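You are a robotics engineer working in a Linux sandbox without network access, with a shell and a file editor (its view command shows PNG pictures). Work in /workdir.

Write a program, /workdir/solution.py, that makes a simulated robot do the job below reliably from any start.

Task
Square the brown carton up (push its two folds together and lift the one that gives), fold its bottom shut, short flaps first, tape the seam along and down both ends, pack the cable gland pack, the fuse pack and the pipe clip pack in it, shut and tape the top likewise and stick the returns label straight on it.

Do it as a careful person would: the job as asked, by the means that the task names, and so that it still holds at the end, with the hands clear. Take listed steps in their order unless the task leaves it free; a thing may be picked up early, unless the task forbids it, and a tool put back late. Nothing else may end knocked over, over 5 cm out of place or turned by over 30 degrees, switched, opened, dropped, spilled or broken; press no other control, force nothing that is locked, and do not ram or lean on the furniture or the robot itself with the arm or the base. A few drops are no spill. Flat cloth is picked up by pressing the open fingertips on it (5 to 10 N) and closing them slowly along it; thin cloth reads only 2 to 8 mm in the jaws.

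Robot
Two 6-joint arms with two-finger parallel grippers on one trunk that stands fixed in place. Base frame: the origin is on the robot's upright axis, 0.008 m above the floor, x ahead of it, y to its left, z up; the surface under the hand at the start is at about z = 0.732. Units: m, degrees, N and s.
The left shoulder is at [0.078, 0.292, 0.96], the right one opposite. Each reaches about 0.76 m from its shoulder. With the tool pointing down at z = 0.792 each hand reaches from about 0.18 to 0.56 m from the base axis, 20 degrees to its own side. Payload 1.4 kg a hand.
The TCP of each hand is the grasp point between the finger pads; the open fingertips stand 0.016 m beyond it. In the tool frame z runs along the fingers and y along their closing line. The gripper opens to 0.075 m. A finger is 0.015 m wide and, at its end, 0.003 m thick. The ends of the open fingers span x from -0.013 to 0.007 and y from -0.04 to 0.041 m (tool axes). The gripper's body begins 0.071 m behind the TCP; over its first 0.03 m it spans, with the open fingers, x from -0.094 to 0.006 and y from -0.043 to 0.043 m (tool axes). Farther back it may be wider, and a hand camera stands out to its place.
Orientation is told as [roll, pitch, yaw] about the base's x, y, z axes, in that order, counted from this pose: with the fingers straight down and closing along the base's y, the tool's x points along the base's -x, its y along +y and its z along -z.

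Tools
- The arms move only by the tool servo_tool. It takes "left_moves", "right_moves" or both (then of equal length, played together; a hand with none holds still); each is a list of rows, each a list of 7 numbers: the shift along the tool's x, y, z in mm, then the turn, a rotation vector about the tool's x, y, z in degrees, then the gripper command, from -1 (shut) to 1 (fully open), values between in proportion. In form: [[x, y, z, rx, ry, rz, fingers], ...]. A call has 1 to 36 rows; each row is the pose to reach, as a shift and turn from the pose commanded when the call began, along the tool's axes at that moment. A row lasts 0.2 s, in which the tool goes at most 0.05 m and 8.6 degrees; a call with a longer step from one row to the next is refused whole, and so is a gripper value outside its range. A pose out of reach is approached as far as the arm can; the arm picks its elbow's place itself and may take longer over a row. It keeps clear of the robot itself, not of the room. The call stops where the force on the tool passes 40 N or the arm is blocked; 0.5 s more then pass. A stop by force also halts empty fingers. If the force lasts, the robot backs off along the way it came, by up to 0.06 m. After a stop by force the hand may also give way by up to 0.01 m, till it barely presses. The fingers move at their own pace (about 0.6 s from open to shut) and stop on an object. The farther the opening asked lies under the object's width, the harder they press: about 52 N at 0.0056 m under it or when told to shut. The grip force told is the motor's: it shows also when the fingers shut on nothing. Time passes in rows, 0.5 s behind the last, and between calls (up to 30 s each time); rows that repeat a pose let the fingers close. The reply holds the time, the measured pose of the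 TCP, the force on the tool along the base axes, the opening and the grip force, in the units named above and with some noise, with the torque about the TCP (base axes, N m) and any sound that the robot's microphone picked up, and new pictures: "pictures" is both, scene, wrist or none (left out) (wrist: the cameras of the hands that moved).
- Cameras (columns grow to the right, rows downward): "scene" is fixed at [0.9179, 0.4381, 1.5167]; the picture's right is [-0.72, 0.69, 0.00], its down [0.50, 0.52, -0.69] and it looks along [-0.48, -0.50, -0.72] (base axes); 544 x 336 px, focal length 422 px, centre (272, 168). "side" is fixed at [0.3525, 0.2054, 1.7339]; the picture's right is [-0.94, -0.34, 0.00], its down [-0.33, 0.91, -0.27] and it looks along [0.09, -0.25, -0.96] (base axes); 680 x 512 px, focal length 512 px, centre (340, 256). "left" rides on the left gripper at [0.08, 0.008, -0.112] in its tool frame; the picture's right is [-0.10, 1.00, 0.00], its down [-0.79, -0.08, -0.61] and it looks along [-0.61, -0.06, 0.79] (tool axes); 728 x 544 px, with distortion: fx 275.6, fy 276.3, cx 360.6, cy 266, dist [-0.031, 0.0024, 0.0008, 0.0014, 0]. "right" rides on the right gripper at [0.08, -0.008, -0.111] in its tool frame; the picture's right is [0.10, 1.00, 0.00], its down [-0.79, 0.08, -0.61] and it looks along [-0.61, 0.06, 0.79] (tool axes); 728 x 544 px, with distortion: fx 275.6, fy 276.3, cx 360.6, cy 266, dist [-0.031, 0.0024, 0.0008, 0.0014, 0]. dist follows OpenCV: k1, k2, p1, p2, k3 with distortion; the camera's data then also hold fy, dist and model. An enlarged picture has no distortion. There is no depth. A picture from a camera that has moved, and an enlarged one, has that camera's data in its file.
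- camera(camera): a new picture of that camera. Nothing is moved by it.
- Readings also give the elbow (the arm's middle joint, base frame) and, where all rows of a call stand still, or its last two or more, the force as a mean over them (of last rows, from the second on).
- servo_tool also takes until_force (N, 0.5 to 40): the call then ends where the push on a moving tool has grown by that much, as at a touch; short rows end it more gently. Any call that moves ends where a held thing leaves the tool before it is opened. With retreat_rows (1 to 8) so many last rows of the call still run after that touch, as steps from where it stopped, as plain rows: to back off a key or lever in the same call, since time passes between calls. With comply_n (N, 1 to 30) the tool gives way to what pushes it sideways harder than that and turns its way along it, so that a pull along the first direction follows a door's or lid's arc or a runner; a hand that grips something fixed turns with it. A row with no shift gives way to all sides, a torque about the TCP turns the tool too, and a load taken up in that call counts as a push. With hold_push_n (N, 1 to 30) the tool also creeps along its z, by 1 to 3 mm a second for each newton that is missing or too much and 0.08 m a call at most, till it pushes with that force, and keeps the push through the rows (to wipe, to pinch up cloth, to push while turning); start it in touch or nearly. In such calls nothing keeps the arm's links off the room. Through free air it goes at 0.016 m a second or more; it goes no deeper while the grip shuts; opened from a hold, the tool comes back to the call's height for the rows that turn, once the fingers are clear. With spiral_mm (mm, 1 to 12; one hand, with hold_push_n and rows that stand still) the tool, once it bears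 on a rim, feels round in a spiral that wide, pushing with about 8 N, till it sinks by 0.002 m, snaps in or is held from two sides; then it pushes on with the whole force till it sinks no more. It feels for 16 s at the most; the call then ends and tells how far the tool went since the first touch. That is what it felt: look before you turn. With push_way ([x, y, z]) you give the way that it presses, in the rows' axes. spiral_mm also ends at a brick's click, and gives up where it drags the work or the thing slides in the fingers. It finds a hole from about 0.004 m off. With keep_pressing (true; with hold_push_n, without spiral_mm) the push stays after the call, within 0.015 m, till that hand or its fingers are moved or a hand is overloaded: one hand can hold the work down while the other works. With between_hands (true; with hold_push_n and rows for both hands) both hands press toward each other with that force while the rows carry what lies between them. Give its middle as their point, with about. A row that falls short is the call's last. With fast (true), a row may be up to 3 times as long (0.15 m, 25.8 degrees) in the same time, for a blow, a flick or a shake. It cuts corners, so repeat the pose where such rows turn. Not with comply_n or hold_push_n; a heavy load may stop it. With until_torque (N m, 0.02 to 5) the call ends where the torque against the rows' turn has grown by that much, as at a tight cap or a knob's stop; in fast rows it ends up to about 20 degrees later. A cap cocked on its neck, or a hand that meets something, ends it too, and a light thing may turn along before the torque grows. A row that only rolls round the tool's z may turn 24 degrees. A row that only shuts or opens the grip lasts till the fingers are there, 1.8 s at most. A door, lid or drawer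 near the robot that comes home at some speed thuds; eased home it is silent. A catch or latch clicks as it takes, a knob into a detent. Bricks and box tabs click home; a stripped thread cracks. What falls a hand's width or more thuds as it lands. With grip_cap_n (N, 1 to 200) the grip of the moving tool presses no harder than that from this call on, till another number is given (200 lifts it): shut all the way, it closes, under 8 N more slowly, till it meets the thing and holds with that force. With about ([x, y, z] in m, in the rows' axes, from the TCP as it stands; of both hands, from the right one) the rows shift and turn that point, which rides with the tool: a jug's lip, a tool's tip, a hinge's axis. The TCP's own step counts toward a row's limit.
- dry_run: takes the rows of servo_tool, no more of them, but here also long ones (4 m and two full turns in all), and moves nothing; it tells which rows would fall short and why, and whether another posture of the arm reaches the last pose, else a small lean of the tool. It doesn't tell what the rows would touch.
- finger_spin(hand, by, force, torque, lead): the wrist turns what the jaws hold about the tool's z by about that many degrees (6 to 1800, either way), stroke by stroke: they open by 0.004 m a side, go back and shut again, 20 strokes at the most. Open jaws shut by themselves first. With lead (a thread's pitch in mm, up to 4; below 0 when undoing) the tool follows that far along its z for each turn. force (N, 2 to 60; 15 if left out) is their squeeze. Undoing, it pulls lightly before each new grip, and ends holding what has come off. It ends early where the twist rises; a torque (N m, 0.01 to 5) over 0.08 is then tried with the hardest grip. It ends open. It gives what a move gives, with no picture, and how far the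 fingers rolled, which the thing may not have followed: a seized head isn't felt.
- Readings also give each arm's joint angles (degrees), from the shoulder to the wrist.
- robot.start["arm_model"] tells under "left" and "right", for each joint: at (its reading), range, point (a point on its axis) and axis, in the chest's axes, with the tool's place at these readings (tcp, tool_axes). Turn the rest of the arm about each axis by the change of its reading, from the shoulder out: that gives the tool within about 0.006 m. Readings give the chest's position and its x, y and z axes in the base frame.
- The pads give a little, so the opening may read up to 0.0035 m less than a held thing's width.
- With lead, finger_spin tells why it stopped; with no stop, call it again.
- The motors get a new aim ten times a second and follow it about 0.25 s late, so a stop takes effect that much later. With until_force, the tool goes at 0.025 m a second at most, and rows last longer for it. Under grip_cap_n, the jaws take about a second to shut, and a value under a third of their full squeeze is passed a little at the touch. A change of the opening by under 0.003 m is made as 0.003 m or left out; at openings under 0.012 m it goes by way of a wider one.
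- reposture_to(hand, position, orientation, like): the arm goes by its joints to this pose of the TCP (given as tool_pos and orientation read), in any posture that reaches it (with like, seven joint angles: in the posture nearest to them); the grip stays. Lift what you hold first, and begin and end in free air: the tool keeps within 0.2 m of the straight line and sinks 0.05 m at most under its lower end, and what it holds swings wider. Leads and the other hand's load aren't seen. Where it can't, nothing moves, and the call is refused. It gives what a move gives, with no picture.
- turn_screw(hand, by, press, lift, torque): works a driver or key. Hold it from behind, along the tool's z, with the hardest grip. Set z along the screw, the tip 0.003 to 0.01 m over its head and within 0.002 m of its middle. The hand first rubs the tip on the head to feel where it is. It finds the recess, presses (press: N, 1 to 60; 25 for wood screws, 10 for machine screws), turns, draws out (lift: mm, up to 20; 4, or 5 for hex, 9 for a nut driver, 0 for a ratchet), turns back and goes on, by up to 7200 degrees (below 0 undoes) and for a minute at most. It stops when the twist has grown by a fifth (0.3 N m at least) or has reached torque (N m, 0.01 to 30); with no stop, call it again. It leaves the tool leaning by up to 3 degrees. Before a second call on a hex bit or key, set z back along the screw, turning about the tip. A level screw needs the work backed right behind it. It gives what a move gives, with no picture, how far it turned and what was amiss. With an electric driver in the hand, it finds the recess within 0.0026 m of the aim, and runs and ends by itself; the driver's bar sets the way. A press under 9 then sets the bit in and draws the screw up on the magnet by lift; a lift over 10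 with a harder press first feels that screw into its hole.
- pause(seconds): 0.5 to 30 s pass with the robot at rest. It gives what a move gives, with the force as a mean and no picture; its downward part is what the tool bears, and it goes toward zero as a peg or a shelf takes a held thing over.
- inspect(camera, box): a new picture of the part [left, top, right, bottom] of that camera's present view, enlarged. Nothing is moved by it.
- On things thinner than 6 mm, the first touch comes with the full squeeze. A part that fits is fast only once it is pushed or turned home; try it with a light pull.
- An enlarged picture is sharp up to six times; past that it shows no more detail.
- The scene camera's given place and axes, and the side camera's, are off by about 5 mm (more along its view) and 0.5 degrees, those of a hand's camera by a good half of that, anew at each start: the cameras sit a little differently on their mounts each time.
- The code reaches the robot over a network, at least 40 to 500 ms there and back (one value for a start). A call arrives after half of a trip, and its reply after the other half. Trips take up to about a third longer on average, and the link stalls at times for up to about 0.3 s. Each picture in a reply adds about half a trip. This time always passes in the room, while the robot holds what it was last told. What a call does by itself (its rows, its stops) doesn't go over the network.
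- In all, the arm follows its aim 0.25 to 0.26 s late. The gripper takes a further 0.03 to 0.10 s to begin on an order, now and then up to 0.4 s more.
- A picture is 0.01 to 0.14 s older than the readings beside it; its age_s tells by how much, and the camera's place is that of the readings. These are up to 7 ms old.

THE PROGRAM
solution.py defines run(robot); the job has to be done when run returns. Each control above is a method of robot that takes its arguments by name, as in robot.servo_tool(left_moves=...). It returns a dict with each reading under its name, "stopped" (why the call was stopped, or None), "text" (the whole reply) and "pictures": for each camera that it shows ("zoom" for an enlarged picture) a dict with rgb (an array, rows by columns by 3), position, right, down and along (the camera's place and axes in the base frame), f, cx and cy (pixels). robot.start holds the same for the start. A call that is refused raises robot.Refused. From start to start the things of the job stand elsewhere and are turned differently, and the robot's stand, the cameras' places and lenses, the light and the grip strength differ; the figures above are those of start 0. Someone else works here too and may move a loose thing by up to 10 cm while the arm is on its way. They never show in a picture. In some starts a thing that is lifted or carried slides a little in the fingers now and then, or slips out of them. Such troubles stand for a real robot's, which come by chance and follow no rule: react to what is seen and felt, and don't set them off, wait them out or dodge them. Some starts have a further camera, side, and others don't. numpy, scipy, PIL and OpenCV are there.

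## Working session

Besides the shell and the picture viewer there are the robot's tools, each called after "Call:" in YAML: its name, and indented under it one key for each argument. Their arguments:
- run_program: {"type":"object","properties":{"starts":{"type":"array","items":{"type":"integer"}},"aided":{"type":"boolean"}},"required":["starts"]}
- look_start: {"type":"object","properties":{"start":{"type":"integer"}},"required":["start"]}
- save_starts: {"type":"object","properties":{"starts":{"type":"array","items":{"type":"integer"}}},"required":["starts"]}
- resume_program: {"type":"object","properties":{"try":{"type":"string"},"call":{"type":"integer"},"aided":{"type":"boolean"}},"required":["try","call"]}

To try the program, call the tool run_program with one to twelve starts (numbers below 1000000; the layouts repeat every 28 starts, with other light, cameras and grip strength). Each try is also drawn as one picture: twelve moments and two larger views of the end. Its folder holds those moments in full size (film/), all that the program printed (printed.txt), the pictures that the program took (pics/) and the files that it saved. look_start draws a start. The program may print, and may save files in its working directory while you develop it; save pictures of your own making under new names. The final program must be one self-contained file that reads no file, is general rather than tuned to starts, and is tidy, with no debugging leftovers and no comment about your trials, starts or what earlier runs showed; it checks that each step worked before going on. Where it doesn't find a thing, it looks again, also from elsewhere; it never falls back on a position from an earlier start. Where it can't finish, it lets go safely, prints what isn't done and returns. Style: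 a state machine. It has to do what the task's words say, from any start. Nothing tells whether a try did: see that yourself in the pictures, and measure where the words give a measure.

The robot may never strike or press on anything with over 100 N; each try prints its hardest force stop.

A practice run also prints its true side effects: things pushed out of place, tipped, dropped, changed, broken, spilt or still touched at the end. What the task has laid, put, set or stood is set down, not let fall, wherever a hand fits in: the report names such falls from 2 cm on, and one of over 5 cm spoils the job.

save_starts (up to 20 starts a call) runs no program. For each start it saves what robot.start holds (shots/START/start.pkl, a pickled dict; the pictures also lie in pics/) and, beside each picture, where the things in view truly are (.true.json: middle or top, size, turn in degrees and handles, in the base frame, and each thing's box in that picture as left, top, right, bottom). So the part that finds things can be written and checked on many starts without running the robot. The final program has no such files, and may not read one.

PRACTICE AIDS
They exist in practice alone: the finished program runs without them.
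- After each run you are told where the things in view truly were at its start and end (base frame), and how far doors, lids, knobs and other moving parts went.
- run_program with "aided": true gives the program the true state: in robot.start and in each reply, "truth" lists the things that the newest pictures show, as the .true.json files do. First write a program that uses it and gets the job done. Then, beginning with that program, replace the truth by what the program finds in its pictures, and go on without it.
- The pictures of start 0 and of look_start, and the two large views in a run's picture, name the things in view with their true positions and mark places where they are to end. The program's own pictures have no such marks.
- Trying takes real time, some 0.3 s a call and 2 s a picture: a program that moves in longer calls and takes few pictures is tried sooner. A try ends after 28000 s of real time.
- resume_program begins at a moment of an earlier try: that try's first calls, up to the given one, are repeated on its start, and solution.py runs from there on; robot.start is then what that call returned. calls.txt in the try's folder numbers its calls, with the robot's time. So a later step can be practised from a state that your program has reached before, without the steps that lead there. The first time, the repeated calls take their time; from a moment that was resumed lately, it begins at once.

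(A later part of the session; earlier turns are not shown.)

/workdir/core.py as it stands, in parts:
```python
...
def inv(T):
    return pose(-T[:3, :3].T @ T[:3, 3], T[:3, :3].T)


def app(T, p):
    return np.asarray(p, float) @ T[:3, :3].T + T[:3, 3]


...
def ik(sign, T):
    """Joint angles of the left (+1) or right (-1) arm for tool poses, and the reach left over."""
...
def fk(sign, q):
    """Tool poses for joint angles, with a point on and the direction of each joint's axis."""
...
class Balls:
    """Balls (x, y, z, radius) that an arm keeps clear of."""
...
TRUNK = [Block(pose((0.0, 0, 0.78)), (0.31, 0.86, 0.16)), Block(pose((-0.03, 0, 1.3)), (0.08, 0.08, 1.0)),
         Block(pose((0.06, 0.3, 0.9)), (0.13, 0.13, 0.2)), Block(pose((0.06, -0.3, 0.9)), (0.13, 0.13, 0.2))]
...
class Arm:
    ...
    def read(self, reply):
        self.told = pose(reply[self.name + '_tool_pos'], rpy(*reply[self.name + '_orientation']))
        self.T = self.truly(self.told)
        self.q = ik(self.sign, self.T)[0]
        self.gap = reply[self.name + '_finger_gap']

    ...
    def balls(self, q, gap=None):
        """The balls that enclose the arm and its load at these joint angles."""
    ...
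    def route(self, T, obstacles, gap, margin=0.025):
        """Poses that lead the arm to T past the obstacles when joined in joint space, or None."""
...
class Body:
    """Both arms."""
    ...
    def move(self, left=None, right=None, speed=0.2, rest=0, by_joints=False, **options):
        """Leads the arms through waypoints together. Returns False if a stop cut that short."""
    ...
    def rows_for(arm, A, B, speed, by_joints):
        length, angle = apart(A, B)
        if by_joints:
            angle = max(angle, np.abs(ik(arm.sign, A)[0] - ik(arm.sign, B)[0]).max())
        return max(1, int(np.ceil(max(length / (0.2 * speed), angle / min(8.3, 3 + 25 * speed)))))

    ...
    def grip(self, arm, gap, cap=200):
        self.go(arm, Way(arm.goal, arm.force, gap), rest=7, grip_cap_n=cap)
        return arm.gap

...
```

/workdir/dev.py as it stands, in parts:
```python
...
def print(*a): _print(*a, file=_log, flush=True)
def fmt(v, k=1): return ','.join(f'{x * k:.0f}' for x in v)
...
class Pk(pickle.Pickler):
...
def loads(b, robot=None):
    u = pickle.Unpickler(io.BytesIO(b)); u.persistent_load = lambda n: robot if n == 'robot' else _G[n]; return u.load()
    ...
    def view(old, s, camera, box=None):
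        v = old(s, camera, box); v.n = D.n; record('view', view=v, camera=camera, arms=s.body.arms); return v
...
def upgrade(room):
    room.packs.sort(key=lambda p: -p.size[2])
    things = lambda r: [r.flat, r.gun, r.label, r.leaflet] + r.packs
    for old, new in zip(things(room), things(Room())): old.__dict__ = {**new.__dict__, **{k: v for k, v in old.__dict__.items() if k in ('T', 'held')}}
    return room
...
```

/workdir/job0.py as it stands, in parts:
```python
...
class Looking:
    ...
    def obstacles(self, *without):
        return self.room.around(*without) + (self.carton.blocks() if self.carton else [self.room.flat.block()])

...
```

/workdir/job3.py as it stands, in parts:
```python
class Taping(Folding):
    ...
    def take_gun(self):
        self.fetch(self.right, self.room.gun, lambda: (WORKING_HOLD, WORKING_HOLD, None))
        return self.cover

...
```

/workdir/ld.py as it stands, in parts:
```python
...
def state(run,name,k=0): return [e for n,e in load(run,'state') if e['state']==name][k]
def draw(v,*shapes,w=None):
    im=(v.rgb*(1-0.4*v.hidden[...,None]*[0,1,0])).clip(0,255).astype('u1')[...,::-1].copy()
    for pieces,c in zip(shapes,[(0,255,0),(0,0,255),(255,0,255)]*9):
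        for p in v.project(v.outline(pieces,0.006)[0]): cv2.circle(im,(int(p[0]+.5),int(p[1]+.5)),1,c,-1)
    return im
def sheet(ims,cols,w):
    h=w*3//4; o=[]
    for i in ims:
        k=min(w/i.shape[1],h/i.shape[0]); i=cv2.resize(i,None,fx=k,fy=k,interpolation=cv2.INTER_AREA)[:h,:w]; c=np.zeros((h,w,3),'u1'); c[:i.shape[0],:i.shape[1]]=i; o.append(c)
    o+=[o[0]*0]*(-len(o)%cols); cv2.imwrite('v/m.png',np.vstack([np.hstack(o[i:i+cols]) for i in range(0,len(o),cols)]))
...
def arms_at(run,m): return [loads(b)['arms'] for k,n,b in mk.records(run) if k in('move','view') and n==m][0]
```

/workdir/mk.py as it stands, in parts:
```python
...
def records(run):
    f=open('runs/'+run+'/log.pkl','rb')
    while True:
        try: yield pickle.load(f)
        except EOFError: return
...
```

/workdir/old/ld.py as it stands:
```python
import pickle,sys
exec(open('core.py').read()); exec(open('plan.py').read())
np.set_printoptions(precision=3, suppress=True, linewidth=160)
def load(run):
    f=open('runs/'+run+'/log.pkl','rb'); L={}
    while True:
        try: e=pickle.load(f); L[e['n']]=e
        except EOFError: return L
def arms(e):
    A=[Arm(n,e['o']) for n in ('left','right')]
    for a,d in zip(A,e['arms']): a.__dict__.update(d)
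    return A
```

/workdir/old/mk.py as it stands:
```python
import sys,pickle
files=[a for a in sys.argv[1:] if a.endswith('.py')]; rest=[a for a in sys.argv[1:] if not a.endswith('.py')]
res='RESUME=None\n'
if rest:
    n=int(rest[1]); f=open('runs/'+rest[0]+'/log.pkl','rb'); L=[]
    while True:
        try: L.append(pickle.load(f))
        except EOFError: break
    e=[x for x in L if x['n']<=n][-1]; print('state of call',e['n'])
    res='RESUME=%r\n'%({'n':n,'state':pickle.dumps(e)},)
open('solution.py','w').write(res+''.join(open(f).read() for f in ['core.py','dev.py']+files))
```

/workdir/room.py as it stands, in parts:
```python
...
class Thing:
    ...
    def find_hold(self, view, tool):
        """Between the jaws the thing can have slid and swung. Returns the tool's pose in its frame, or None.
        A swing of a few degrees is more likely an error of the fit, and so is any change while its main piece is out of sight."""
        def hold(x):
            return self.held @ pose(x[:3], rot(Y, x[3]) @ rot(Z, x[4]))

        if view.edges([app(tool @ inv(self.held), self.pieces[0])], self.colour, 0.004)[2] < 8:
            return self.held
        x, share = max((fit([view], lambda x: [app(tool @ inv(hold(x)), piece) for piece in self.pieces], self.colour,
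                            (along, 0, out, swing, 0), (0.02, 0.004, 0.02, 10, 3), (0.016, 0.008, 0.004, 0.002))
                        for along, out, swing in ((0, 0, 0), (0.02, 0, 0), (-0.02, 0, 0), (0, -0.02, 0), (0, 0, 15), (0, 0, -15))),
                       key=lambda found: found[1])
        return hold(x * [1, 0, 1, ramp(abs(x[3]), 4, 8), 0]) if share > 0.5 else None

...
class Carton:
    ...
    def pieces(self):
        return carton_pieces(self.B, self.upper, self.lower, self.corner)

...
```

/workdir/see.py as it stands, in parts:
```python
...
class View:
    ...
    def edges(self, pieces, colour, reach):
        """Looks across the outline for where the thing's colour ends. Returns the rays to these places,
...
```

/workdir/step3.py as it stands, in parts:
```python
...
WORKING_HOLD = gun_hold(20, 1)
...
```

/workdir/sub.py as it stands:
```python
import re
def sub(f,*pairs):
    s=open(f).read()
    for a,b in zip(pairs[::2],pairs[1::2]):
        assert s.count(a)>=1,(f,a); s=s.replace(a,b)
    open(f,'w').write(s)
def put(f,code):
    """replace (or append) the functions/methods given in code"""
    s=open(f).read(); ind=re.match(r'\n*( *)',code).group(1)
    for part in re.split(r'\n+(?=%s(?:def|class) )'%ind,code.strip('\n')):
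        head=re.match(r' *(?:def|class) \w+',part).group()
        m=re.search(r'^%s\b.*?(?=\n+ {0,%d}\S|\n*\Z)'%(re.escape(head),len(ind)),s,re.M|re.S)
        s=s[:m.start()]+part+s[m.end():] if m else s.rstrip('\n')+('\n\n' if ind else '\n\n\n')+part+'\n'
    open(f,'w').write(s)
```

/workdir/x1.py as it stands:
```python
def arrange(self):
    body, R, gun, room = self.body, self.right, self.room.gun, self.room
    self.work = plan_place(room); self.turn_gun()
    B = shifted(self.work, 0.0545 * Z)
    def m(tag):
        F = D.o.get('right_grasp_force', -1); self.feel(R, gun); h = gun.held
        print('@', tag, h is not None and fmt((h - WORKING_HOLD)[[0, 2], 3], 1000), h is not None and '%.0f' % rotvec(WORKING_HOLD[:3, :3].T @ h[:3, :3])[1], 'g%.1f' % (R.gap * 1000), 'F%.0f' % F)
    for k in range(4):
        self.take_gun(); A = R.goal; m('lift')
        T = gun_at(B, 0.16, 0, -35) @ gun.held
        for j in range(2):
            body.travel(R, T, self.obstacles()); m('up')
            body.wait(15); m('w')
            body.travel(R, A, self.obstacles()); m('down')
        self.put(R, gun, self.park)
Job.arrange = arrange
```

Call:
run_program:
  starts: [47,34,36,49]
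  aided: true

```text
start 47: the program ran to its end; ended at 515 s after 210 calls; force stops 0; side effects: none; picture: runs/091_start47/film.png
truly, at the start (base frame, m): brown carton middle [0.483, -0.108, 0.741], turned -93.0 degrees; cable gland pack middle [0.333, 0.147, 0.759], turned -81.0 degrees; brown carton inside top [0.438, -0.106, 0.818], turned -93.0 degrees; fuse pack middle [0.45, 0.123, 0.749], turned -141.0 degrees; pipe clip pack middle [0.387, 0.307, 0.758], turned -129.0 degrees; returns label middle [0.557, 0.201, 0.814], turned -91.0 degrees; brown carton left bottom flap middle [0.399, -0.069, 0.747], turned to 0.0 degrees (shut 90.0, open 0.0); brown carton front bottom flap middle [0.394, -0.104, 0.741], turned to 0.0 degrees (shut 90.0, open 0.0); brown carton back bottom flap middle [0.387, -0.254, 0.75], turned to 0.0 degrees (shut 90.0, open 0.0); brown carton left wall middle [0.484, -0.073, 0.747], turned to 2.0 degrees (shut 90.0, open 0.0); brown carton right bottom flap middle [0.389, -0.289, 0.744], turned to -0.0 degrees (shut 90.0, open 0.0); brown carton back wall middle [0.476, -0.258, 0.75], turned to 178.0 degrees (shut 90.0, open 0.0); brown carton right wall middle [0.474, -0.293, 0.744], turned to 2.0 degrees (shut 90.0, open 0.0); brown carton left top flap middle [0.569, -0.077, 0.747], turned to 0.0 degrees (shut 90.0, open 0.0); brown carton front top flap middle [0.571, -0.112, 0.741], turned to 0.0 degrees (shut 90.0, open 0.0); brown carton back top flap middle [0.565, -0.262, 0.75], turned to 0.0 degrees (shut 90.0, open 0.0)
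truly, at the end (base frame, m): brown carton middle [0.483, -0.108, 0.741], turned -93.0 degrees; cable gland pack middle [0.333, 0.147, 0.759], turned -81.0 degrees; brown carton inside top [0.438, -0.106, 0.818], turned -93.0 degrees; fuse pack middle [0.45, 0.123, 0.749], turned -141.0 degrees; pipe clip pack middle [0.387, 0.307, 0.758], turned -129.0 degrees; returns label middle [0.557, 0.201, 0.814], turned -91.0 degrees; blue tape gun middle [0.402, -0.552, 0.768], turned 40.0 degrees; brown carton right bottom flap middle [0.389, -0.289, 0.744], turned to -0.0 degrees (shut 90.0, open 0.0); brown carton right wall middle [0.474, -0.293, 0.744], turned to 2.0 degrees (shut 90.0, open 0.0); brown carton back bottom flap middle [0.387, -0.254, 0.75], turned to 0.0 degrees (shut 90.0, open 0.0); brown carton back wall middle [0.476, -0.258, 0.75], turned to 178.0 degrees (shut 90.0, open 0.0); brown carton right top flap middle [0.559, -0.297, 0.744], turned to -0.0 degrees (shut 90.0, open 0.0); brown carton back top flap middle [0.565, -0.262, 0.75], turned to 0.0 degrees (shut 90.0, open 0.0); label feeder middle [0.583, 0.2, 0.777], turned -91.0 degrees
truly, parts that move: brown carton left bottom flap turns from 90 (shut) to 0 (open) degrees: 0 at the start, 0 to 0 on the way, 0 at the end; brown carton front bottom flap turns from 90 (shut) to 0 (open) degrees: 0 at the start, 0 to 0 on the way, 0 at the end; brown carton back bottom flap turns from 90 (shut) to 0 (open) degrees: 0 at the start, 0 to 0 on the way, 0 at the end; brown carton left wall turns from 90 (shut) to 0 (open) degrees: 2 at the start, 2 to 2 on the way, 2 at the end; brown carton right bottom flap turns from 90 (shut) to 0 (open) degrees: -0 at the start, -0 to -0 on the way, -0 at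 the end; brown carton back wall turns from 90 (shut) to 0 (open) degrees: 178 at the start, 178 to 178 on the way, 178 at the end; brown carton right wall turns from 90 (shut) to 0 (open) degrees: 2 at the start, 2 to 2 on the way, 2 at the end; brown carton left top flap turns from 90 (shut) to 0 (open) degrees: 0 at the start, 0 to 0 on the way, 0 at the end

start 34: the program ran to its end; ended at 158 s after 81 calls; force stops 0; side effects: pk gun is still touched; picture: runs/091_start34/film.png
truly, at the start (base frame, m): brown carton middle [0.503, -0.051, 0.735], turned -94.0 degrees; cable gland pack middle [0.375, 0.173, 0.753], turned -36.0 degrees; brown carton inside top [0.458, -0.047, 0.812], turned -94.0 degrees; fuse pack middle [0.494, 0.211, 0.743], turned -42.0 degrees; pipe clip pack middle [0.522, 0.359, 0.752], turned -63.0 degrees; returns label middle [0.668, 0.221, 0.808], turned -63.0 degrees; brown carton front bottom flap middle [0.414, -0.044, 0.735], turned to 0.0 degrees (shut 90.0, open 0.0); brown carton left bottom flap middle [0.421, -0.009, 0.741], turned to 0.0 degrees (shut 90.0, open 0.0); brown carton back bottom flap middle [0.403, -0.193, 0.744], turned to 0.0 degrees (shut 90.0, open 0.0); brown carton left wall middle [0.506, -0.016, 0.741], turned to 2.0 degrees (shut 90.0, open 0.0); brown carton back wall middle [0.491, -0.2, 0.744], turned to 178.0 degrees (shut 90.0, open 0.0); brown carton left top flap middle [0.59, -0.022, 0.741], turned to 0.0 degrees (shut 90.0, open 0.0); brown carton front top flap middle [0.591, -0.058, 0.735], turned to 0.0 degrees (shut 90.0, open 0.0); brown carton back top flap middle [0.58, -0.207, 0.744], turned to 0.0 degrees (shut 90.0, open 0.0); label feeder middle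 [0.691, 0.232, 0.771], turned -63.0 degrees
truly, at the end (base frame, m): brown carton middle [0.503, -0.051, 0.735], turned -94.0 degrees; cable gland pack middle [0.375, 0.173, 0.753], turned -36.0 degrees; brown carton inside top [0.458, -0.047, 0.812], turned -94.0 degrees; fuse pack middle [0.494, 0.211, 0.743], turned -42.0 degrees; pipe clip pack middle [0.522, 0.359, 0.752], turned -63.0 degrees; returns label middle [0.668, 0.221, 0.808], turned -63.0 degrees; blue tape gun middle [0.516, -0.489, 0.786], turned 50.0 degrees; brown carton right wall middle [0.488, -0.236, 0.738], turned to 2.0 degrees (shut 90.0, open 0.0); brown carton right bottom flap middle [0.404, -0.229, 0.738], turned to -0.0 degrees (shut 90.0, open 0.0); brown carton back wall middle [0.491, -0.2, 0.744], turned to 178.0 degrees (shut 90.0, open 0.0); brown carton back top flap middle [0.58, -0.207, 0.744], turned to 0.0 degrees (shut 90.0, open 0.0); brown carton back bottom flap middle [0.403, -0.193, 0.744], turned to 0.0 degrees (shut 90.0, open 0.0)
truly, parts that move: brown carton front bottom flap turns from 90 (shut) to 0 (open) degrees: 0 at the start, 0 to 0 on the way, 0 at the end; brown carton left bottom flap turns from 90 (shut) to 0 (open) degrees: 0 at the start, 0 to 0 on the way, 0 at the end; brown carton back bottom flap turns from 90 (shut) to 0 (open) degrees: 0 at the start, 0 to 0 on the way, 0 at the end; brown carton left wall turns from 90 (shut) to 0 (open) degrees: 2 at the start, 2 to 2 on the way, 2 at the end; brown carton back wall turns from 90 (shut) to 0 (open) degrees: 178 at the start, 178 to 178 on the way, 178 at the end; brown carton left top flap turns from 90 (shut) to 0 (open) degrees: 0 at the start, 0 to 0 on the way, 0 at the end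; brown carton front top flap turns from 90 (shut) to 0 (open) degrees: 0 at the start, 0 to 0 on the way, 0 at the end; brown carton back top flap turns from 90 (shut) to 0 (open) degrees: 0 at the start, 0 to 0 on the way, 0 at the end

start 36: the program ran to its end; ended at 519 s after 233 calls; force stops 0; side effects: none; picture: runs/091_start36/film.png
truly, at the start (base frame, m): brown carton middle [0.355, 0.005, 0.738], turned -73.0 degrees; cable gland pack middle [0.27, 0.205, 0.756], turned -87.0 degrees; brown carton inside top [0.313, -0.009, 0.815], turned -73.0 degrees; fuse pack middle [0.366, 0.348, 0.746], turned 54.0 degrees; pipe clip pack middle [0.441, 0.25, 0.755], turned -70.0 degrees; returns label middle [0.556, 0.269, 0.812], turned -81.0 degrees; brown carton left bottom flap middle [0.264, 0.013, 0.745], turned to 0.0 degrees (shut 90.0, open 0.0); brown carton front bottom flap middle [0.27, -0.022, 0.738], turned to 0.0 degrees (shut 90.0, open 0.0); brown carton left wall middle [0.345, 0.038, 0.745], turned to 2.0 degrees (shut 90.0, open 0.0); brown carton back bottom flap middle [0.315, -0.165, 0.747], turned to 0.0 degrees (shut 90.0, open 0.0); brown carton back wall middle [0.4, -0.138, 0.747], turned to 178.0 degrees (shut 90.0, open 0.0); brown carton left top flap middle [0.426, 0.064, 0.745], turned to 0.0 degrees (shut 90.0, open 0.0); brown carton front top flap middle [0.44, 0.031, 0.738], turned to 0.0 degrees (shut 90.0, open 0.0); brown carton right wall middle [0.41, -0.172, 0.741], turned to 2.0 degrees (shut 90.0, open 0.0); brown carton back top flap middle [0.485, -0.112, 0.747], turned to 0.0 degrees (shut 90.0, open 0.0); label feeder middle [0.582, 0.273, 0.774], turned -81.0 degrees
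truly, at the end (base frame, m): brown carton middle [0.355, 0.005, 0.738], turned -73.0 degrees; cable gland pack middle [0.27, 0.205, 0.756], turned -87.0 degrees; brown carton inside top [0.313, -0.009, 0.815], turned -73.0 degrees; fuse pack middle [0.366, 0.348, 0.746], turned 54.0 degrees; pipe clip pack middle [0.441, 0.25, 0.755], turned -70.0 degrees; returns label middle [0.556, 0.269, 0.812], turned -81.0 degrees; blue tape gun middle [0.488, -0.511, 0.765], turned 51.0 degrees; label feeder middle [0.582, 0.273, 0.774], turned -81.0 degrees; brown carton back bottom flap middle [0.315, -0.165, 0.747], turned to 0.0 degrees (shut 90.0, open 0.0); brown carton back wall middle [0.4, -0.138, 0.747], turned to 178.0 degrees (shut 90.0, open 0.0)
truly, parts that move: brown carton left bottom flap turns from 90 (shut) to 0 (open) degrees: 0 at the start, 0 to 0 on the way, 0 at the end; brown carton front bottom flap turns from 90 (shut) to 0 (open) degrees: 0 at the start, 0 to 0 on the way, 0 at the end; brown carton left wall turns from 90 (shut) to 0 (open) degrees: 2 at the start, 2 to 2 on the way, 2 at the end; brown carton back bottom flap turns from 90 (shut) to 0 (open) degrees: 0 at the start, 0 to 0 on the way, 0 at the end; brown carton back wall turns from 90 (shut) to 0 (open) degrees: 178 at the start, 178 to 178 on the way, 178 at the end; brown carton left top flap turns from 90 (shut) to 0 (open) degrees: 0 at the start, 0 to 0 on the way, 0 at the end; brown carton front top flap turns from 90 (shut) to 0 (open) degrees: 0 at the start, 0 to 0 on the way, 0 at the end; brown carton right wall turns from 90 (shut) to 0 (open) degrees: 2 at the start, 2 to 2 on the way, 2 at the end

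start 49: the program ran to its end; ended at 215 s after 97 calls; force stops 0; side effects: none; picture: runs/091_start49/film.png
truly, at the start (base frame, m): brown carton middle [0.396, -0.005, 0.739], turned -69.0 degrees; cable gland pack middle [0.306, 0.358, 0.757], turned -68.0 degrees; brown carton inside top [0.354, -0.021, 0.815], turned -69.0 degrees; fuse pack middle [0.484, 0.485, 0.747], turned -54.0 degrees; pipe clip pack middle [0.546, 0.209, 0.756], turned 132.0 degrees; returns label middle [0.544, 0.347, 0.812], turned -82.0 degrees; brown carton left bottom flap middle [0.304, -0.003, 0.745], turned to 0.0 degrees (shut 90.0, open 0.0); brown carton front bottom flap middle [0.313, -0.037, 0.739], turned to 0.0 degrees (shut 90.0, open 0.0); brown carton left wall middle [0.383, 0.028, 0.745], turned to 2.0 degrees (shut 90.0, open 0.0); brown carton back bottom flap middle [0.368, -0.177, 0.748], turned to 0.0 degrees (shut 90.0, open 0.0); brown carton left top flap middle [0.462, 0.058, 0.745], turned to 0.0 degrees (shut 90.0, open 0.0); brown carton back wall middle [0.45, -0.145, 0.748], turned to 178.0 degrees (shut 90.0, open 0.0); brown carton front top flap middle [0.479, 0.027, 0.739], turned to 0.0 degrees (shut 90.0, open 0.0); brown carton right wall middle [0.463, -0.178, 0.741], turned to 2.0 degrees (shut 90.0, open 0.0); label feeder middle [0.569, 0.351, 0.774], turned -82.0 degrees; brown carton back top flap middle [0.533, -0.113, 0.748], turned to 0.0 degrees (shut 90.0, open 0.0)
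truly, at the end (base frame, m): brown carton middle [0.396, -0.005, 0.739], turned -69.0 degrees; cable gland pack middle [0.306, 0.358, 0.757], turned -68.0 degrees; brown carton inside top [0.354, -0.021, 0.815], turned -69.0 degrees; fuse pack middle [0.484, 0.485, 0.747], turned -54.0 degrees; pipe clip pack middle [0.546, 0.209, 0.756], turned 132.0 degrees; returns label middle [0.544, 0.347, 0.812], turned -82.0 degrees; blue tape gun middle [0.719, -0.564, 0.764], turned 48.0 degrees; brown carton right wall middle [0.463, -0.178, 0.741], turned to 2.0 degrees (shut 90.0, open 0.0); label feeder middle [0.569, 0.351, 0.774], turned -82.0 degrees; brown carton back bottom flap middle [0.368, -0.177, 0.748], turned to 0.0 degrees (shut 90.0, open 0.0); brown carton back wall middle [0.45, -0.145, 0.748], turned to 178.0 degrees (shut 90.0, open 0.0); brown carton right top flap middle [0.542, -0.147, 0.741], turned to -0.0 degrees (shut 90.0, open 0.0); brown carton back top flap middle [0.533, -0.113, 0.748], turned to 0.0 degrees (shut 90.0, open 0.0)
truly, parts that move: brown carton left bottom flap turns from 90 (shut) to 0 (open) degrees: 0 at the start, 0 to 0 on the way, 0 at the end; brown carton front bottom flap turns from 90 (shut) to 0 (open) degrees: 0 at the start, 0 to 0 on the way, 0 at the end; brown carton left wall turns from 90 (shut) to 0 (open) degrees: 2 at the start, 2 to 2 on the way, 2 at the end; brown carton back bottom flap turns from 90 (shut) to 0 (open) degrees: 0 at the start, 0 to 0 on the way, 0 at the end; brown carton left top flap turns from 90 (shut) to 0 (open) degrees: 0 at the start, 0 to 0 on the way, 0 at the end; brown carton back wall turns from 90 (shut) to 0 (open) degrees: 178 at the start, 178 to 178 on the way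, 178 at the end; brown carton front top flap turns from 90 (shut) to 0 (open) degrees: 0 at the start, 0 to 0 on the way, 0 at the end; brown carton right wall turns from 90 (shut) to 0 (open) degrees: 2 at the start, 2 to 2 on the way, 2 at the end
```

```bash
cd /workdir && for s in 47 34 36 49; do echo $s; grep -E '^[@!]' runs/091_start$s/log.txt | cut -c1-220| tr '\n' ' '; echo; done; ./lg 091_49 78 end peg | cut -c1-1500; ./lg 091_34 70 end peg | cut -c1-1000
```

```text
47
@ lift 1,-3 0 g21.8 F-1 @ up 3,-6 0 g21.8 F53 @ w 3,-7 0 g21.8 F54 @ down -5,-1 0 g21.8 F53 @ up -5,-2 3 g21.8 F53 @ w -4,-2 3 g21.8 F53 @ down -9,5 3 g21.8 F53 @ lift -0,-2 0 g21.8 F-1 @ up 2,-6 0 g21.8 F53 @ w 2,-6 0 g21.8 F53 @ down -0,-2 0 g21.8 F52 @ up 3,-5 0 g21.8 F53 @ w 3,-5 0 g21.8 F53 @ down -3,3 0 g21.8 F53 @ lift -1,-2 0 g21.8 F-1 @ up 2,-6 0 g21.8 F53 @ w 2,-5 0 g21.8 F52 @ down -1,-1 0 g21.8 F53 @ up 2,-6 0 g21.8 F53 @ w 2,-6 0 g21.8 F53 @ down -2,6 0 g21.8 F54 @ lift 0,-3 0 g21.8 F-1 @ up 2,-7 0 g21.8 F53 @ w 3,-7 0 g21.8 F53 @ down -5,-2 0 g21.8 F53 @ up -2,-5 0 g21.8 F53 @ w -2,-5 0 g21.8 F53 @ down -9,1 0 g21.8 F53 
34
!SETBACK 81 the tape gun has slipped from the hand ['arrange:2241', 'turn_gun:1905', 'put:1670'] 
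36
@ lift -0,-0 0 g21.8 F-1 @ up 1,-3 0 g21.8 F51 @ w 1,-3 0 g21.8 F51 @ down -3,2 0 g21.8 F51 @ up -2,1 0 g21.8 F51 @ w -3,0 0 g21.8 F51 @ down -5,2 0 g21.8 F51 @ lift 1,-1 0 g21.8 F-1 @ up 2,-3 0 g21.8 F51 @ w 2,-3 0 g21.8 F51 @ down 2,-2 0 g21.8 F51 @ up 3,-3 0 g21.8 F51 @ w 3,-4 0 g21.8 F51 @ down 1,-1 0 g21.8 F51 @ lift -1,-1 0 g21.8 F-1 @ up 0,-3 0 g21.8 F51 @ w 0,-3 0 g21.8 F51 @ down -6,1 0 g21.8 F51 @ up -5,4 0 g21.8 F51 @ w -5,4 0 g21.8 F51 @ down -6,7 0 g21.8 F51 @ lift -1,2 0 g21.8 F-1 @ up -2,2 0 g21.8 F51 @ w -2,2 0 g21.8 F51 @ down -2,4 0 g21.8 F51 @ up -2,2 0 g21.8 F50 @ w -2,1 0 g21.8 F51 @ down -2,4 0 g21.8 F51 
49
@ lift -2,3 0 g22.0 F-1 @ up -1,-0 0 g22.0 F50 @ w -1,0 0 g22.0 F50 @ down -2,3 0 g22.0 F50 @ up -2,0 0 g22.0 F50 @ w -1,1 0 g22.0 F50 !STOP 96 stopped in row 30 (right hand): the held thing left the tool; the commanded pose is now the measured one !SOUND 96 ['thud'] !SETBACK 97 the right arm met something on its way ['arrange:2252', 'travel:435'] 
79 fetch rp416,-564,789 -3,-1,-2 g50 w2 @423,-75,744 y-69 t0 | 80 settle rp418,-563,793 -1,1,2 g50 | 81 fetch rp430,-552,745 1,-1,1 g50 | 82 grip rp430,-551,745 0,-1,1 g22 | 83 fetch rp575,-429,786 -1,4,-0 g22 | ~ 84 hold ('-1,0,-3', '0,0,0', '444,-501,782') ('441,-510,779', 1) | ~ 85 hold ('0,0,-0', '0,0,0', '444,-501,782') ('441,-510,779', 1) | @ lift -2,3 0 g22.0 F-1 | ~ 87 hold ('0,0,3', '0,0,0', '569,-266,947') ('567,-273,944', 91) | @ up -1,-0 0 g22.0 F50 | ~ 89 hold ('0,0,-1', '0,0,0', '569,-266,946') ('566,-273,942', 91) | @ w -1,0 0 g22.0 F50 | ~ 91 hold ('0,0,-3', '0,0,0', '446,-504,786') ('444,-510,784', 0) | @ down -2,3 0 g22.0 F50 | ~ 93 hold ('0,0,3', '0,0,0', '569,-265,945') ('566,-273,941', 91) | @ up -2,0 0 g22.0 F50 | ~ 95 hold ('0,0,-1', '0,0,0', '569,-265,944') ('566,-273,941',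 91) | @ w -1,1 0 g22.0 F50 | !STOP 96 stopped in row 30 (right hand): the held thing left the tool; the commanded pose is now the measured one | !SOUND 96 ['thud'] | !SETBACK 97 the right arm met something on its way ['arrange:2252', 'travel:435'] | = end 97 239s wall 2  @423,-75,744 y-69 t0
~ 73 tape gun True 3 share 0.60 ('696,-363', 38) ('669,-387,762', 37.0) | 74 fetch rp626,-446,778 2,-1,1 g50 w2 @497,-126,740 y-94 t0 | 75 settle rp623,-445,777 -1,0,-0 g50 | 76 fetch rp650,-425,741 0,0,1 g50 | 77 grip rp650,-425,741 1,0,2 g22 | 78 fetch rp811,-340,768 -1,1,-10 g22 | ~ 79 hold ('0,0,-1', '0,0,0', '667,-386,769') ('666,-386,767', 1) | ~ 81 hold False ('516,-489,786', 1) | !SETBACK 81 the tape gun has slipped from the hand ['arrange:2241', 'turn_gun:1905', 'put:1670'] | = end 81 166s wall 2  @497,-126,740 y-94 t0
```

```bash
cd /workdir && sed -n '96,97p' runs/091_start49/calls.txt | cut -c1-300; cat > t.py <<'E'
exec(open('ld.py').read())
run='091_start49'
job=state(run,'arrange')['job']; room=upgrade(job.room); room.gun.held=WORKING_HOLD
L,R=arms_at(run,94) if 0 else arms_at(run,92); A=arms_at(run,83)[1].goal
ob=job.obstacles()+TRUNK+[Balls(L.balls(L.q))]
P=R.route(A,ob,R.gap); a=R.goal; k=0
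for b in P:
    n=Body.rows_for(R,a,b,0.2,True)
    for t in np.arange(1,n+1)/n:
        q=(1-t)*ik(-1,a)[0]+t*ik(-1,b)[0]; G=fk(-1,q)[0]@inv(WORKING_HOLD); k+=1
        if k%3==0: print(k,fmt(q),'|',fmt(app(G,room.gun.middle),1000),'| up in gun',fmt(G[2,:3],100))
    a=b
print(fmt(arms_at(run,97)[1].q))
E
python3 t.py
```

```text
96 213.9 s servo_tool
97 214.7 s servo_tool
3 -10,17,108,-3,50,-11 | 551,-302,928 | up in gun -98,-17,7
6 -18,21,102,6,47,4 | 530,-335,924 | up in gun -86,-48,17
9 -26,25,96,15,43,19 | 512,-366,933 | up in gun -63,-72,29
12 -33,29,90,24,40,34 | 497,-399,954 | up in gun -33,-85,41
15 -41,32,84,33,36,49 | 486,-439,982 | up in gun 0,-84,54
18 -43,39,82,38,47,60 | 485,-465,921 | up in gun 12,-61,78
21 -45,46,81,44,59,71 | 472,-489,855 | up in gun 12,-31,94
24 -47,53,80,49,70,83 | 444,-508,786 | up in gun -0,-0,100
-44,42,81,42,49,69
```

```bash
cd /workdir && python3 - <<'E'
from sub import *
sub('x1.py','''        self.take_gun(); A = R.goal; m('lift')
''','''        Body.move.__defaults__ = (None, None, 0.2, 0, False)
        self.take_gun(); A = R.goal
        if k < 2: Body.move.__defaults__ = (None, None, 0.03, 0, False)
        else: body.grip(R, 0, 28)
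        m('LIFT')
''')
E
python3 mk.py 091_start47 arrange x1.py
cat > t.py <<'E'
exec(open('ld.py').read())
V=[loads(b)['view'] for k,n,b in mk.records('091_start34') if k=='view' and n in (71,72,73,79,81)]
sheet([draw(v) for v in V],5,300)
E
python3 t.py
```

```text
resume 091_start47 52
```

View /workdir/v/m.png

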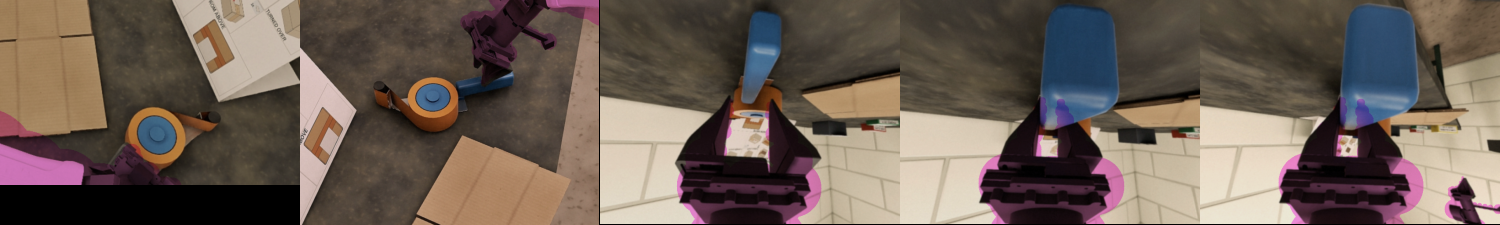

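```bash
cd /workdir && python3 - <<'E'
from sub import *
sub('room.py','''        if view.edges([app(tool @ inv(self.held), self.pieces[0])], self.colour, 0.004)[2] < 8:
''','''        if app(inv(self.held), self.pieces[0].mean(0))[0] < -0.05:
''','its main piece is out of sight','the hand hides its main piece')
E
python3 mk.py 091_start47 arrange x1.py
```

```text
resume 091_start47 52
```

Call:
resume_program:
  try: "091_start47"
  call: 52
  aided: true

```text
start 47: the program ran to its end; ended at 596 s after 176 calls; force stops 0; side effects: none; picture: runs/092_start47/film.png
truly, at the start (base frame, m): brown carton middle [0.483, -0.108, 0.741], turned -93.0 degrees; cable gland pack middle [0.333, 0.147, 0.759], turned -81.0 degrees; brown carton inside top [0.438, -0.106, 0.818], turned -93.0 degrees; fuse pack middle [0.45, 0.123, 0.749], turned -141.0 degrees; pipe clip pack middle [0.387, 0.307, 0.758], turned -129.0 degrees; returns label middle [0.557, 0.201, 0.814], turned -91.0 degrees; brown carton left bottom flap middle [0.399, -0.069, 0.747], turned to 0.0 degrees (shut 90.0, open 0.0); brown carton front bottom flap middle [0.394, -0.104, 0.741], turned to 0.0 degrees (shut 90.0, open 0.0); brown carton back bottom flap middle [0.387, -0.254, 0.75], turned to 0.0 degrees (shut 90.0, open 0.0); brown carton left wall middle [0.484, -0.073, 0.747], turned to 2.0 degrees (shut 90.0, open 0.0); brown carton right bottom flap middle [0.389, -0.289, 0.744], turned to -0.0 degrees (shut 90.0, open 0.0); brown carton back wall middle [0.476, -0.258, 0.75], turned to 178.0 degrees (shut 90.0, open 0.0); brown carton right wall middle [0.474, -0.293, 0.744], turned to 2.0 degrees (shut 90.0, open 0.0); brown carton left top flap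 middle [0.569, -0.077, 0.747], turned to 0.0 degrees (shut 90.0, open 0.0); brown carton front top flap middle [0.571, -0.112, 0.741], turned to 0.0 degrees (shut 90.0, open 0.0); brown carton back top flap middle [0.565, -0.262, 0.75], turned to 0.0 degrees (shut 90.0, open 0.0)
truly, at the end (base frame, m): brown carton middle [0.483, -0.108, 0.741], turned -93.0 degrees; cable gland pack middle [0.333, 0.147, 0.759], turned -81.0 degrees; brown carton inside top [0.438, -0.106, 0.818], turned -93.0 degrees; fuse pack middle [0.45, 0.123, 0.749], turned -141.0 degrees; pipe clip pack middle [0.387, 0.307, 0.758], turned -129.0 degrees; returns label middle [0.557, 0.201, 0.814], turned -91.0 degrees; blue tape gun middle [0.401, -0.551, 0.768], turned 39.0 degrees; brown carton right bottom flap middle [0.389, -0.289, 0.744], turned to -0.0 degrees (shut 90.0, open 0.0); brown carton right wall middle [0.474, -0.293, 0.744], turned to 2.0 degrees (shut 90.0, open 0.0); brown carton back bottom flap middle [0.387, -0.254, 0.75], turned to 0.0 degrees (shut 90.0, open 0.0); brown carton back wall middle [0.476, -0.258, 0.75], turned to 178.0 degrees (shut 90.0, open 0.0); brown carton right top flap middle [0.559, -0.297, 0.744], turned to -0.0 degrees (shut 90.0, open 0.0); brown carton back top flap middle [0.565, -0.262, 0.75], turned to 0.0 degrees (shut 90.0, open 0.0); label feeder middle [0.583, 0.2, 0.777], turned -91.0 degrees
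truly, parts that move: brown carton left bottom flap turns from 90 (shut) to 0 (open) degrees: 0 at the start, 0 to 0 on the way, 0 at the end; brown carton front bottom flap turns from 90 (shut) to 0 (open) degrees: 0 at the start, 0 to 0 on the way, 0 at the end; brown carton back bottom flap turns from 90 (shut) to 0 (open) degrees: 0 at the start, 0 to 0 on the way, 0 at the end; brown carton left wall turns from 90 (shut) to 0 (open) degrees: 2 at the start, 2 to 2 on the way, 2 at the end; brown carton right bottom flap turns from 90 (shut) to 0 (open) degrees: -0 at the start, -0 to -0 on the way, -0 at the end; brown carton back wall turns from 90 (shut) to 0 (open) degrees: 178 at the start, 178 to 178 on the way, 178 at the end; brown carton right wall turns from 90 (shut) to 0 (open) degrees: 2 at the start, 2 to 2 on the way, 2 at the end; brown carton left top flap turns from 90 (shut) to 0 (open) degrees: 0 at the start, 0 to 0 on the way, 0 at the end
```

```bash
cd /workdir && grep -E '^[@!]' runs/092_start47/log.txt | cut -c1-120| sed 's/ g2.*//' | tr '\n' ' '
```

```text
@ LIFT 0,-3 0 @ up 4,-6 0 @ w 3,-6 0 @ down -7,2 0 @ up -5,-2 3 @ w -4,-2 3 @ down -9,5 3 @ LIFT -1,1 0 @ up 3,-3 0 @ w 2,-3 0 @ down 0,0 0 @ up 2,-3 0 @ w 2,-3 0 @ down -3,3 0 @ LIFT 1,-2 0 @ up 3,-6 0 @ w 3,-6 0 @ down 0,-2 0 @ up 3,-6 0 @ w 3,-5 0 @ down -0,7 0 @ LIFT -1,-4 0 @ up -4,-5 0 @ w -3,-5 0 @ down -6,-2 0 @ up -4,-6 0 @ w -4,-5 0 @ down -6,-6 1 
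```

```bash
cd /workdir && cat sub.py dry.py drystub.py
```

```text
import re
def sub(f,*pairs):
    s=open(f).read()
    for a,b in zip(pairs[::2],pairs[1::2]):
        assert s.count(a)>=1,(f,a); s=s.replace(a,b)
    open(f,'w').write(s)
def put(f,code):
    """replace (or append) the functions/methods given in code"""
    s=open(f).read(); ind=re.match(r'\n*( *)',code).group(1)
    for part in re.split(r'\n+(?=%s(?:def|class) )'%ind,code.strip('\n')):
        head=re.match(r' *(?:def|class) \w+',part).group()
        m=re.search(r'^%s\b.*?(?=\n+ {0,%d}\S|\n*\Z)'%(re.escape(head),len(ind)),s,re.M|re.S)
        s=s[:m.start()]+part+s[m.end():] if m else s.rstrip('\n')+('\n\n' if ind else '\n\n\n')+part+'\n'
    open(f,'w').write(s)
"""dry.py RUN state [as] | dry.py L[,L..]|all [dz] : run the job with perfect arms and eyes"""
import os; os.environ['OMP_NUM_THREADS']='1'
exec(open('ld.py').read())
OUT=[]
def play(s,rows,options):
    for a in rows[0]:
        a.T=a.told=a.goal; a.command=rows[-1][a][0]; a.q=ik(a.sign,a.T)[0]
        a.gap=max(a.order,getattr(a,'width',0))
        if a.order>0.011: a.width=0; a.gap=a.order
        l=leeway(a.sign,np.array([r[a][0] for r in rows])).min()
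        if l<0.01: OUT.append('reach(%s %s %.0f)'%([f for f in traceback.extract_stack() if f.name not in ('play','move','go')][-1].name,a.name[0],l))
    s.heard='rip snap'; return True
Body.play=play; Body.wait=lambda s,t:None
def grip(s,arm,gap,cap=200):
    f=sys._getframe(1).f_locals; arm.order=gap
    arm.width=(f['load'].width if 'load' in f else 0.004) if gap==0 else 0; arm.gap=max(gap,arm.width); return arm.gap
Body.grip=grip
Eyes.view=lambda *a,**k:None; Eyes.close_ups=lambda *a:[]; Looking.glances=lambda *a:[]
Carton.find=Thing.find=lambda *a,**k:True; Thing.find_hold=lambda s,*a:s.held
if os.path.exists('drystub.py'): exec(open('drystub.py').read())
def go(job,name,until=()):
    OUT.clear(); st=getattr(job,name); t=time.time()
    try:
        while st and st.__name__ not in until: name=st.__name__; st=st()
        r='ok'
    except Setback as e: r='SETBACK %s %s'%(e,[f.name for f in traceback.extract_tb(e.__traceback__)][1:])
    return '%s %s %.0fs %s'%(name,r,time.time()-t,' '.join(dict.fromkeys(OUT)))
def fresh(L,dz=0):
    class R: start=pickle.load(open(glob.glob('shots/*/start.pkl')[0],'rb'))
    job=Job(R); job.room=room=upgrade(loads(open('lay.pkl','rb').read())[L]); dz=0.737+dz-room.z; room.z+=dz
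    for t in [room.flat,room.gun,room.label,room.leaflet]+room.packs: t.T=shifted(t.T,dz*Z)
    for a in job.body.arms: a.goal=a.T=a.told=a.command=fk(a.sign,REST)[0]; a.q=REST
    return job
def resumed(run,name):
    job=state(run,name.split('#')[0],int((name+'#0').split('#')[1]))['job']; upgrade(job.room); job.__dict__.setdefault('packed',[])
    for a in job.body.arms: a.width=a.gap*(a.order==0)
    return job
def one(a):
    try: return '%d %s'%(a[0],go(fresh(*a),'arrange'))
    except Exception: return '%d %s'%(a[0],traceback.format_exc()[-700:])
if __name__=='__main__' and len(sys.argv)>1:
    A=sys.argv[1:]
    if '_' in A[0]:
        print(go(resumed(*A[:2]),A[-1].split('#')[0]))
    else:
        import multiprocessing as mp
        with mp.Pool() as p: print('\n'.join(p.map(one,[(L,float((A+[0])[1])) for L in (range(28) if A[0]=='all' else map(int,A[0].split(',')))],1)))
@patch(Looking)
def put_aside(old,s,pack,c): OUT.append('aside'+pack.name[0]+'2'*bool(s.carton)); return old(s,pack,c)
@patch(Looking)
def slide(old,s,arms,*a): OUT.append('slide%d'%len(arms)); return old(s,arms,*a)
```

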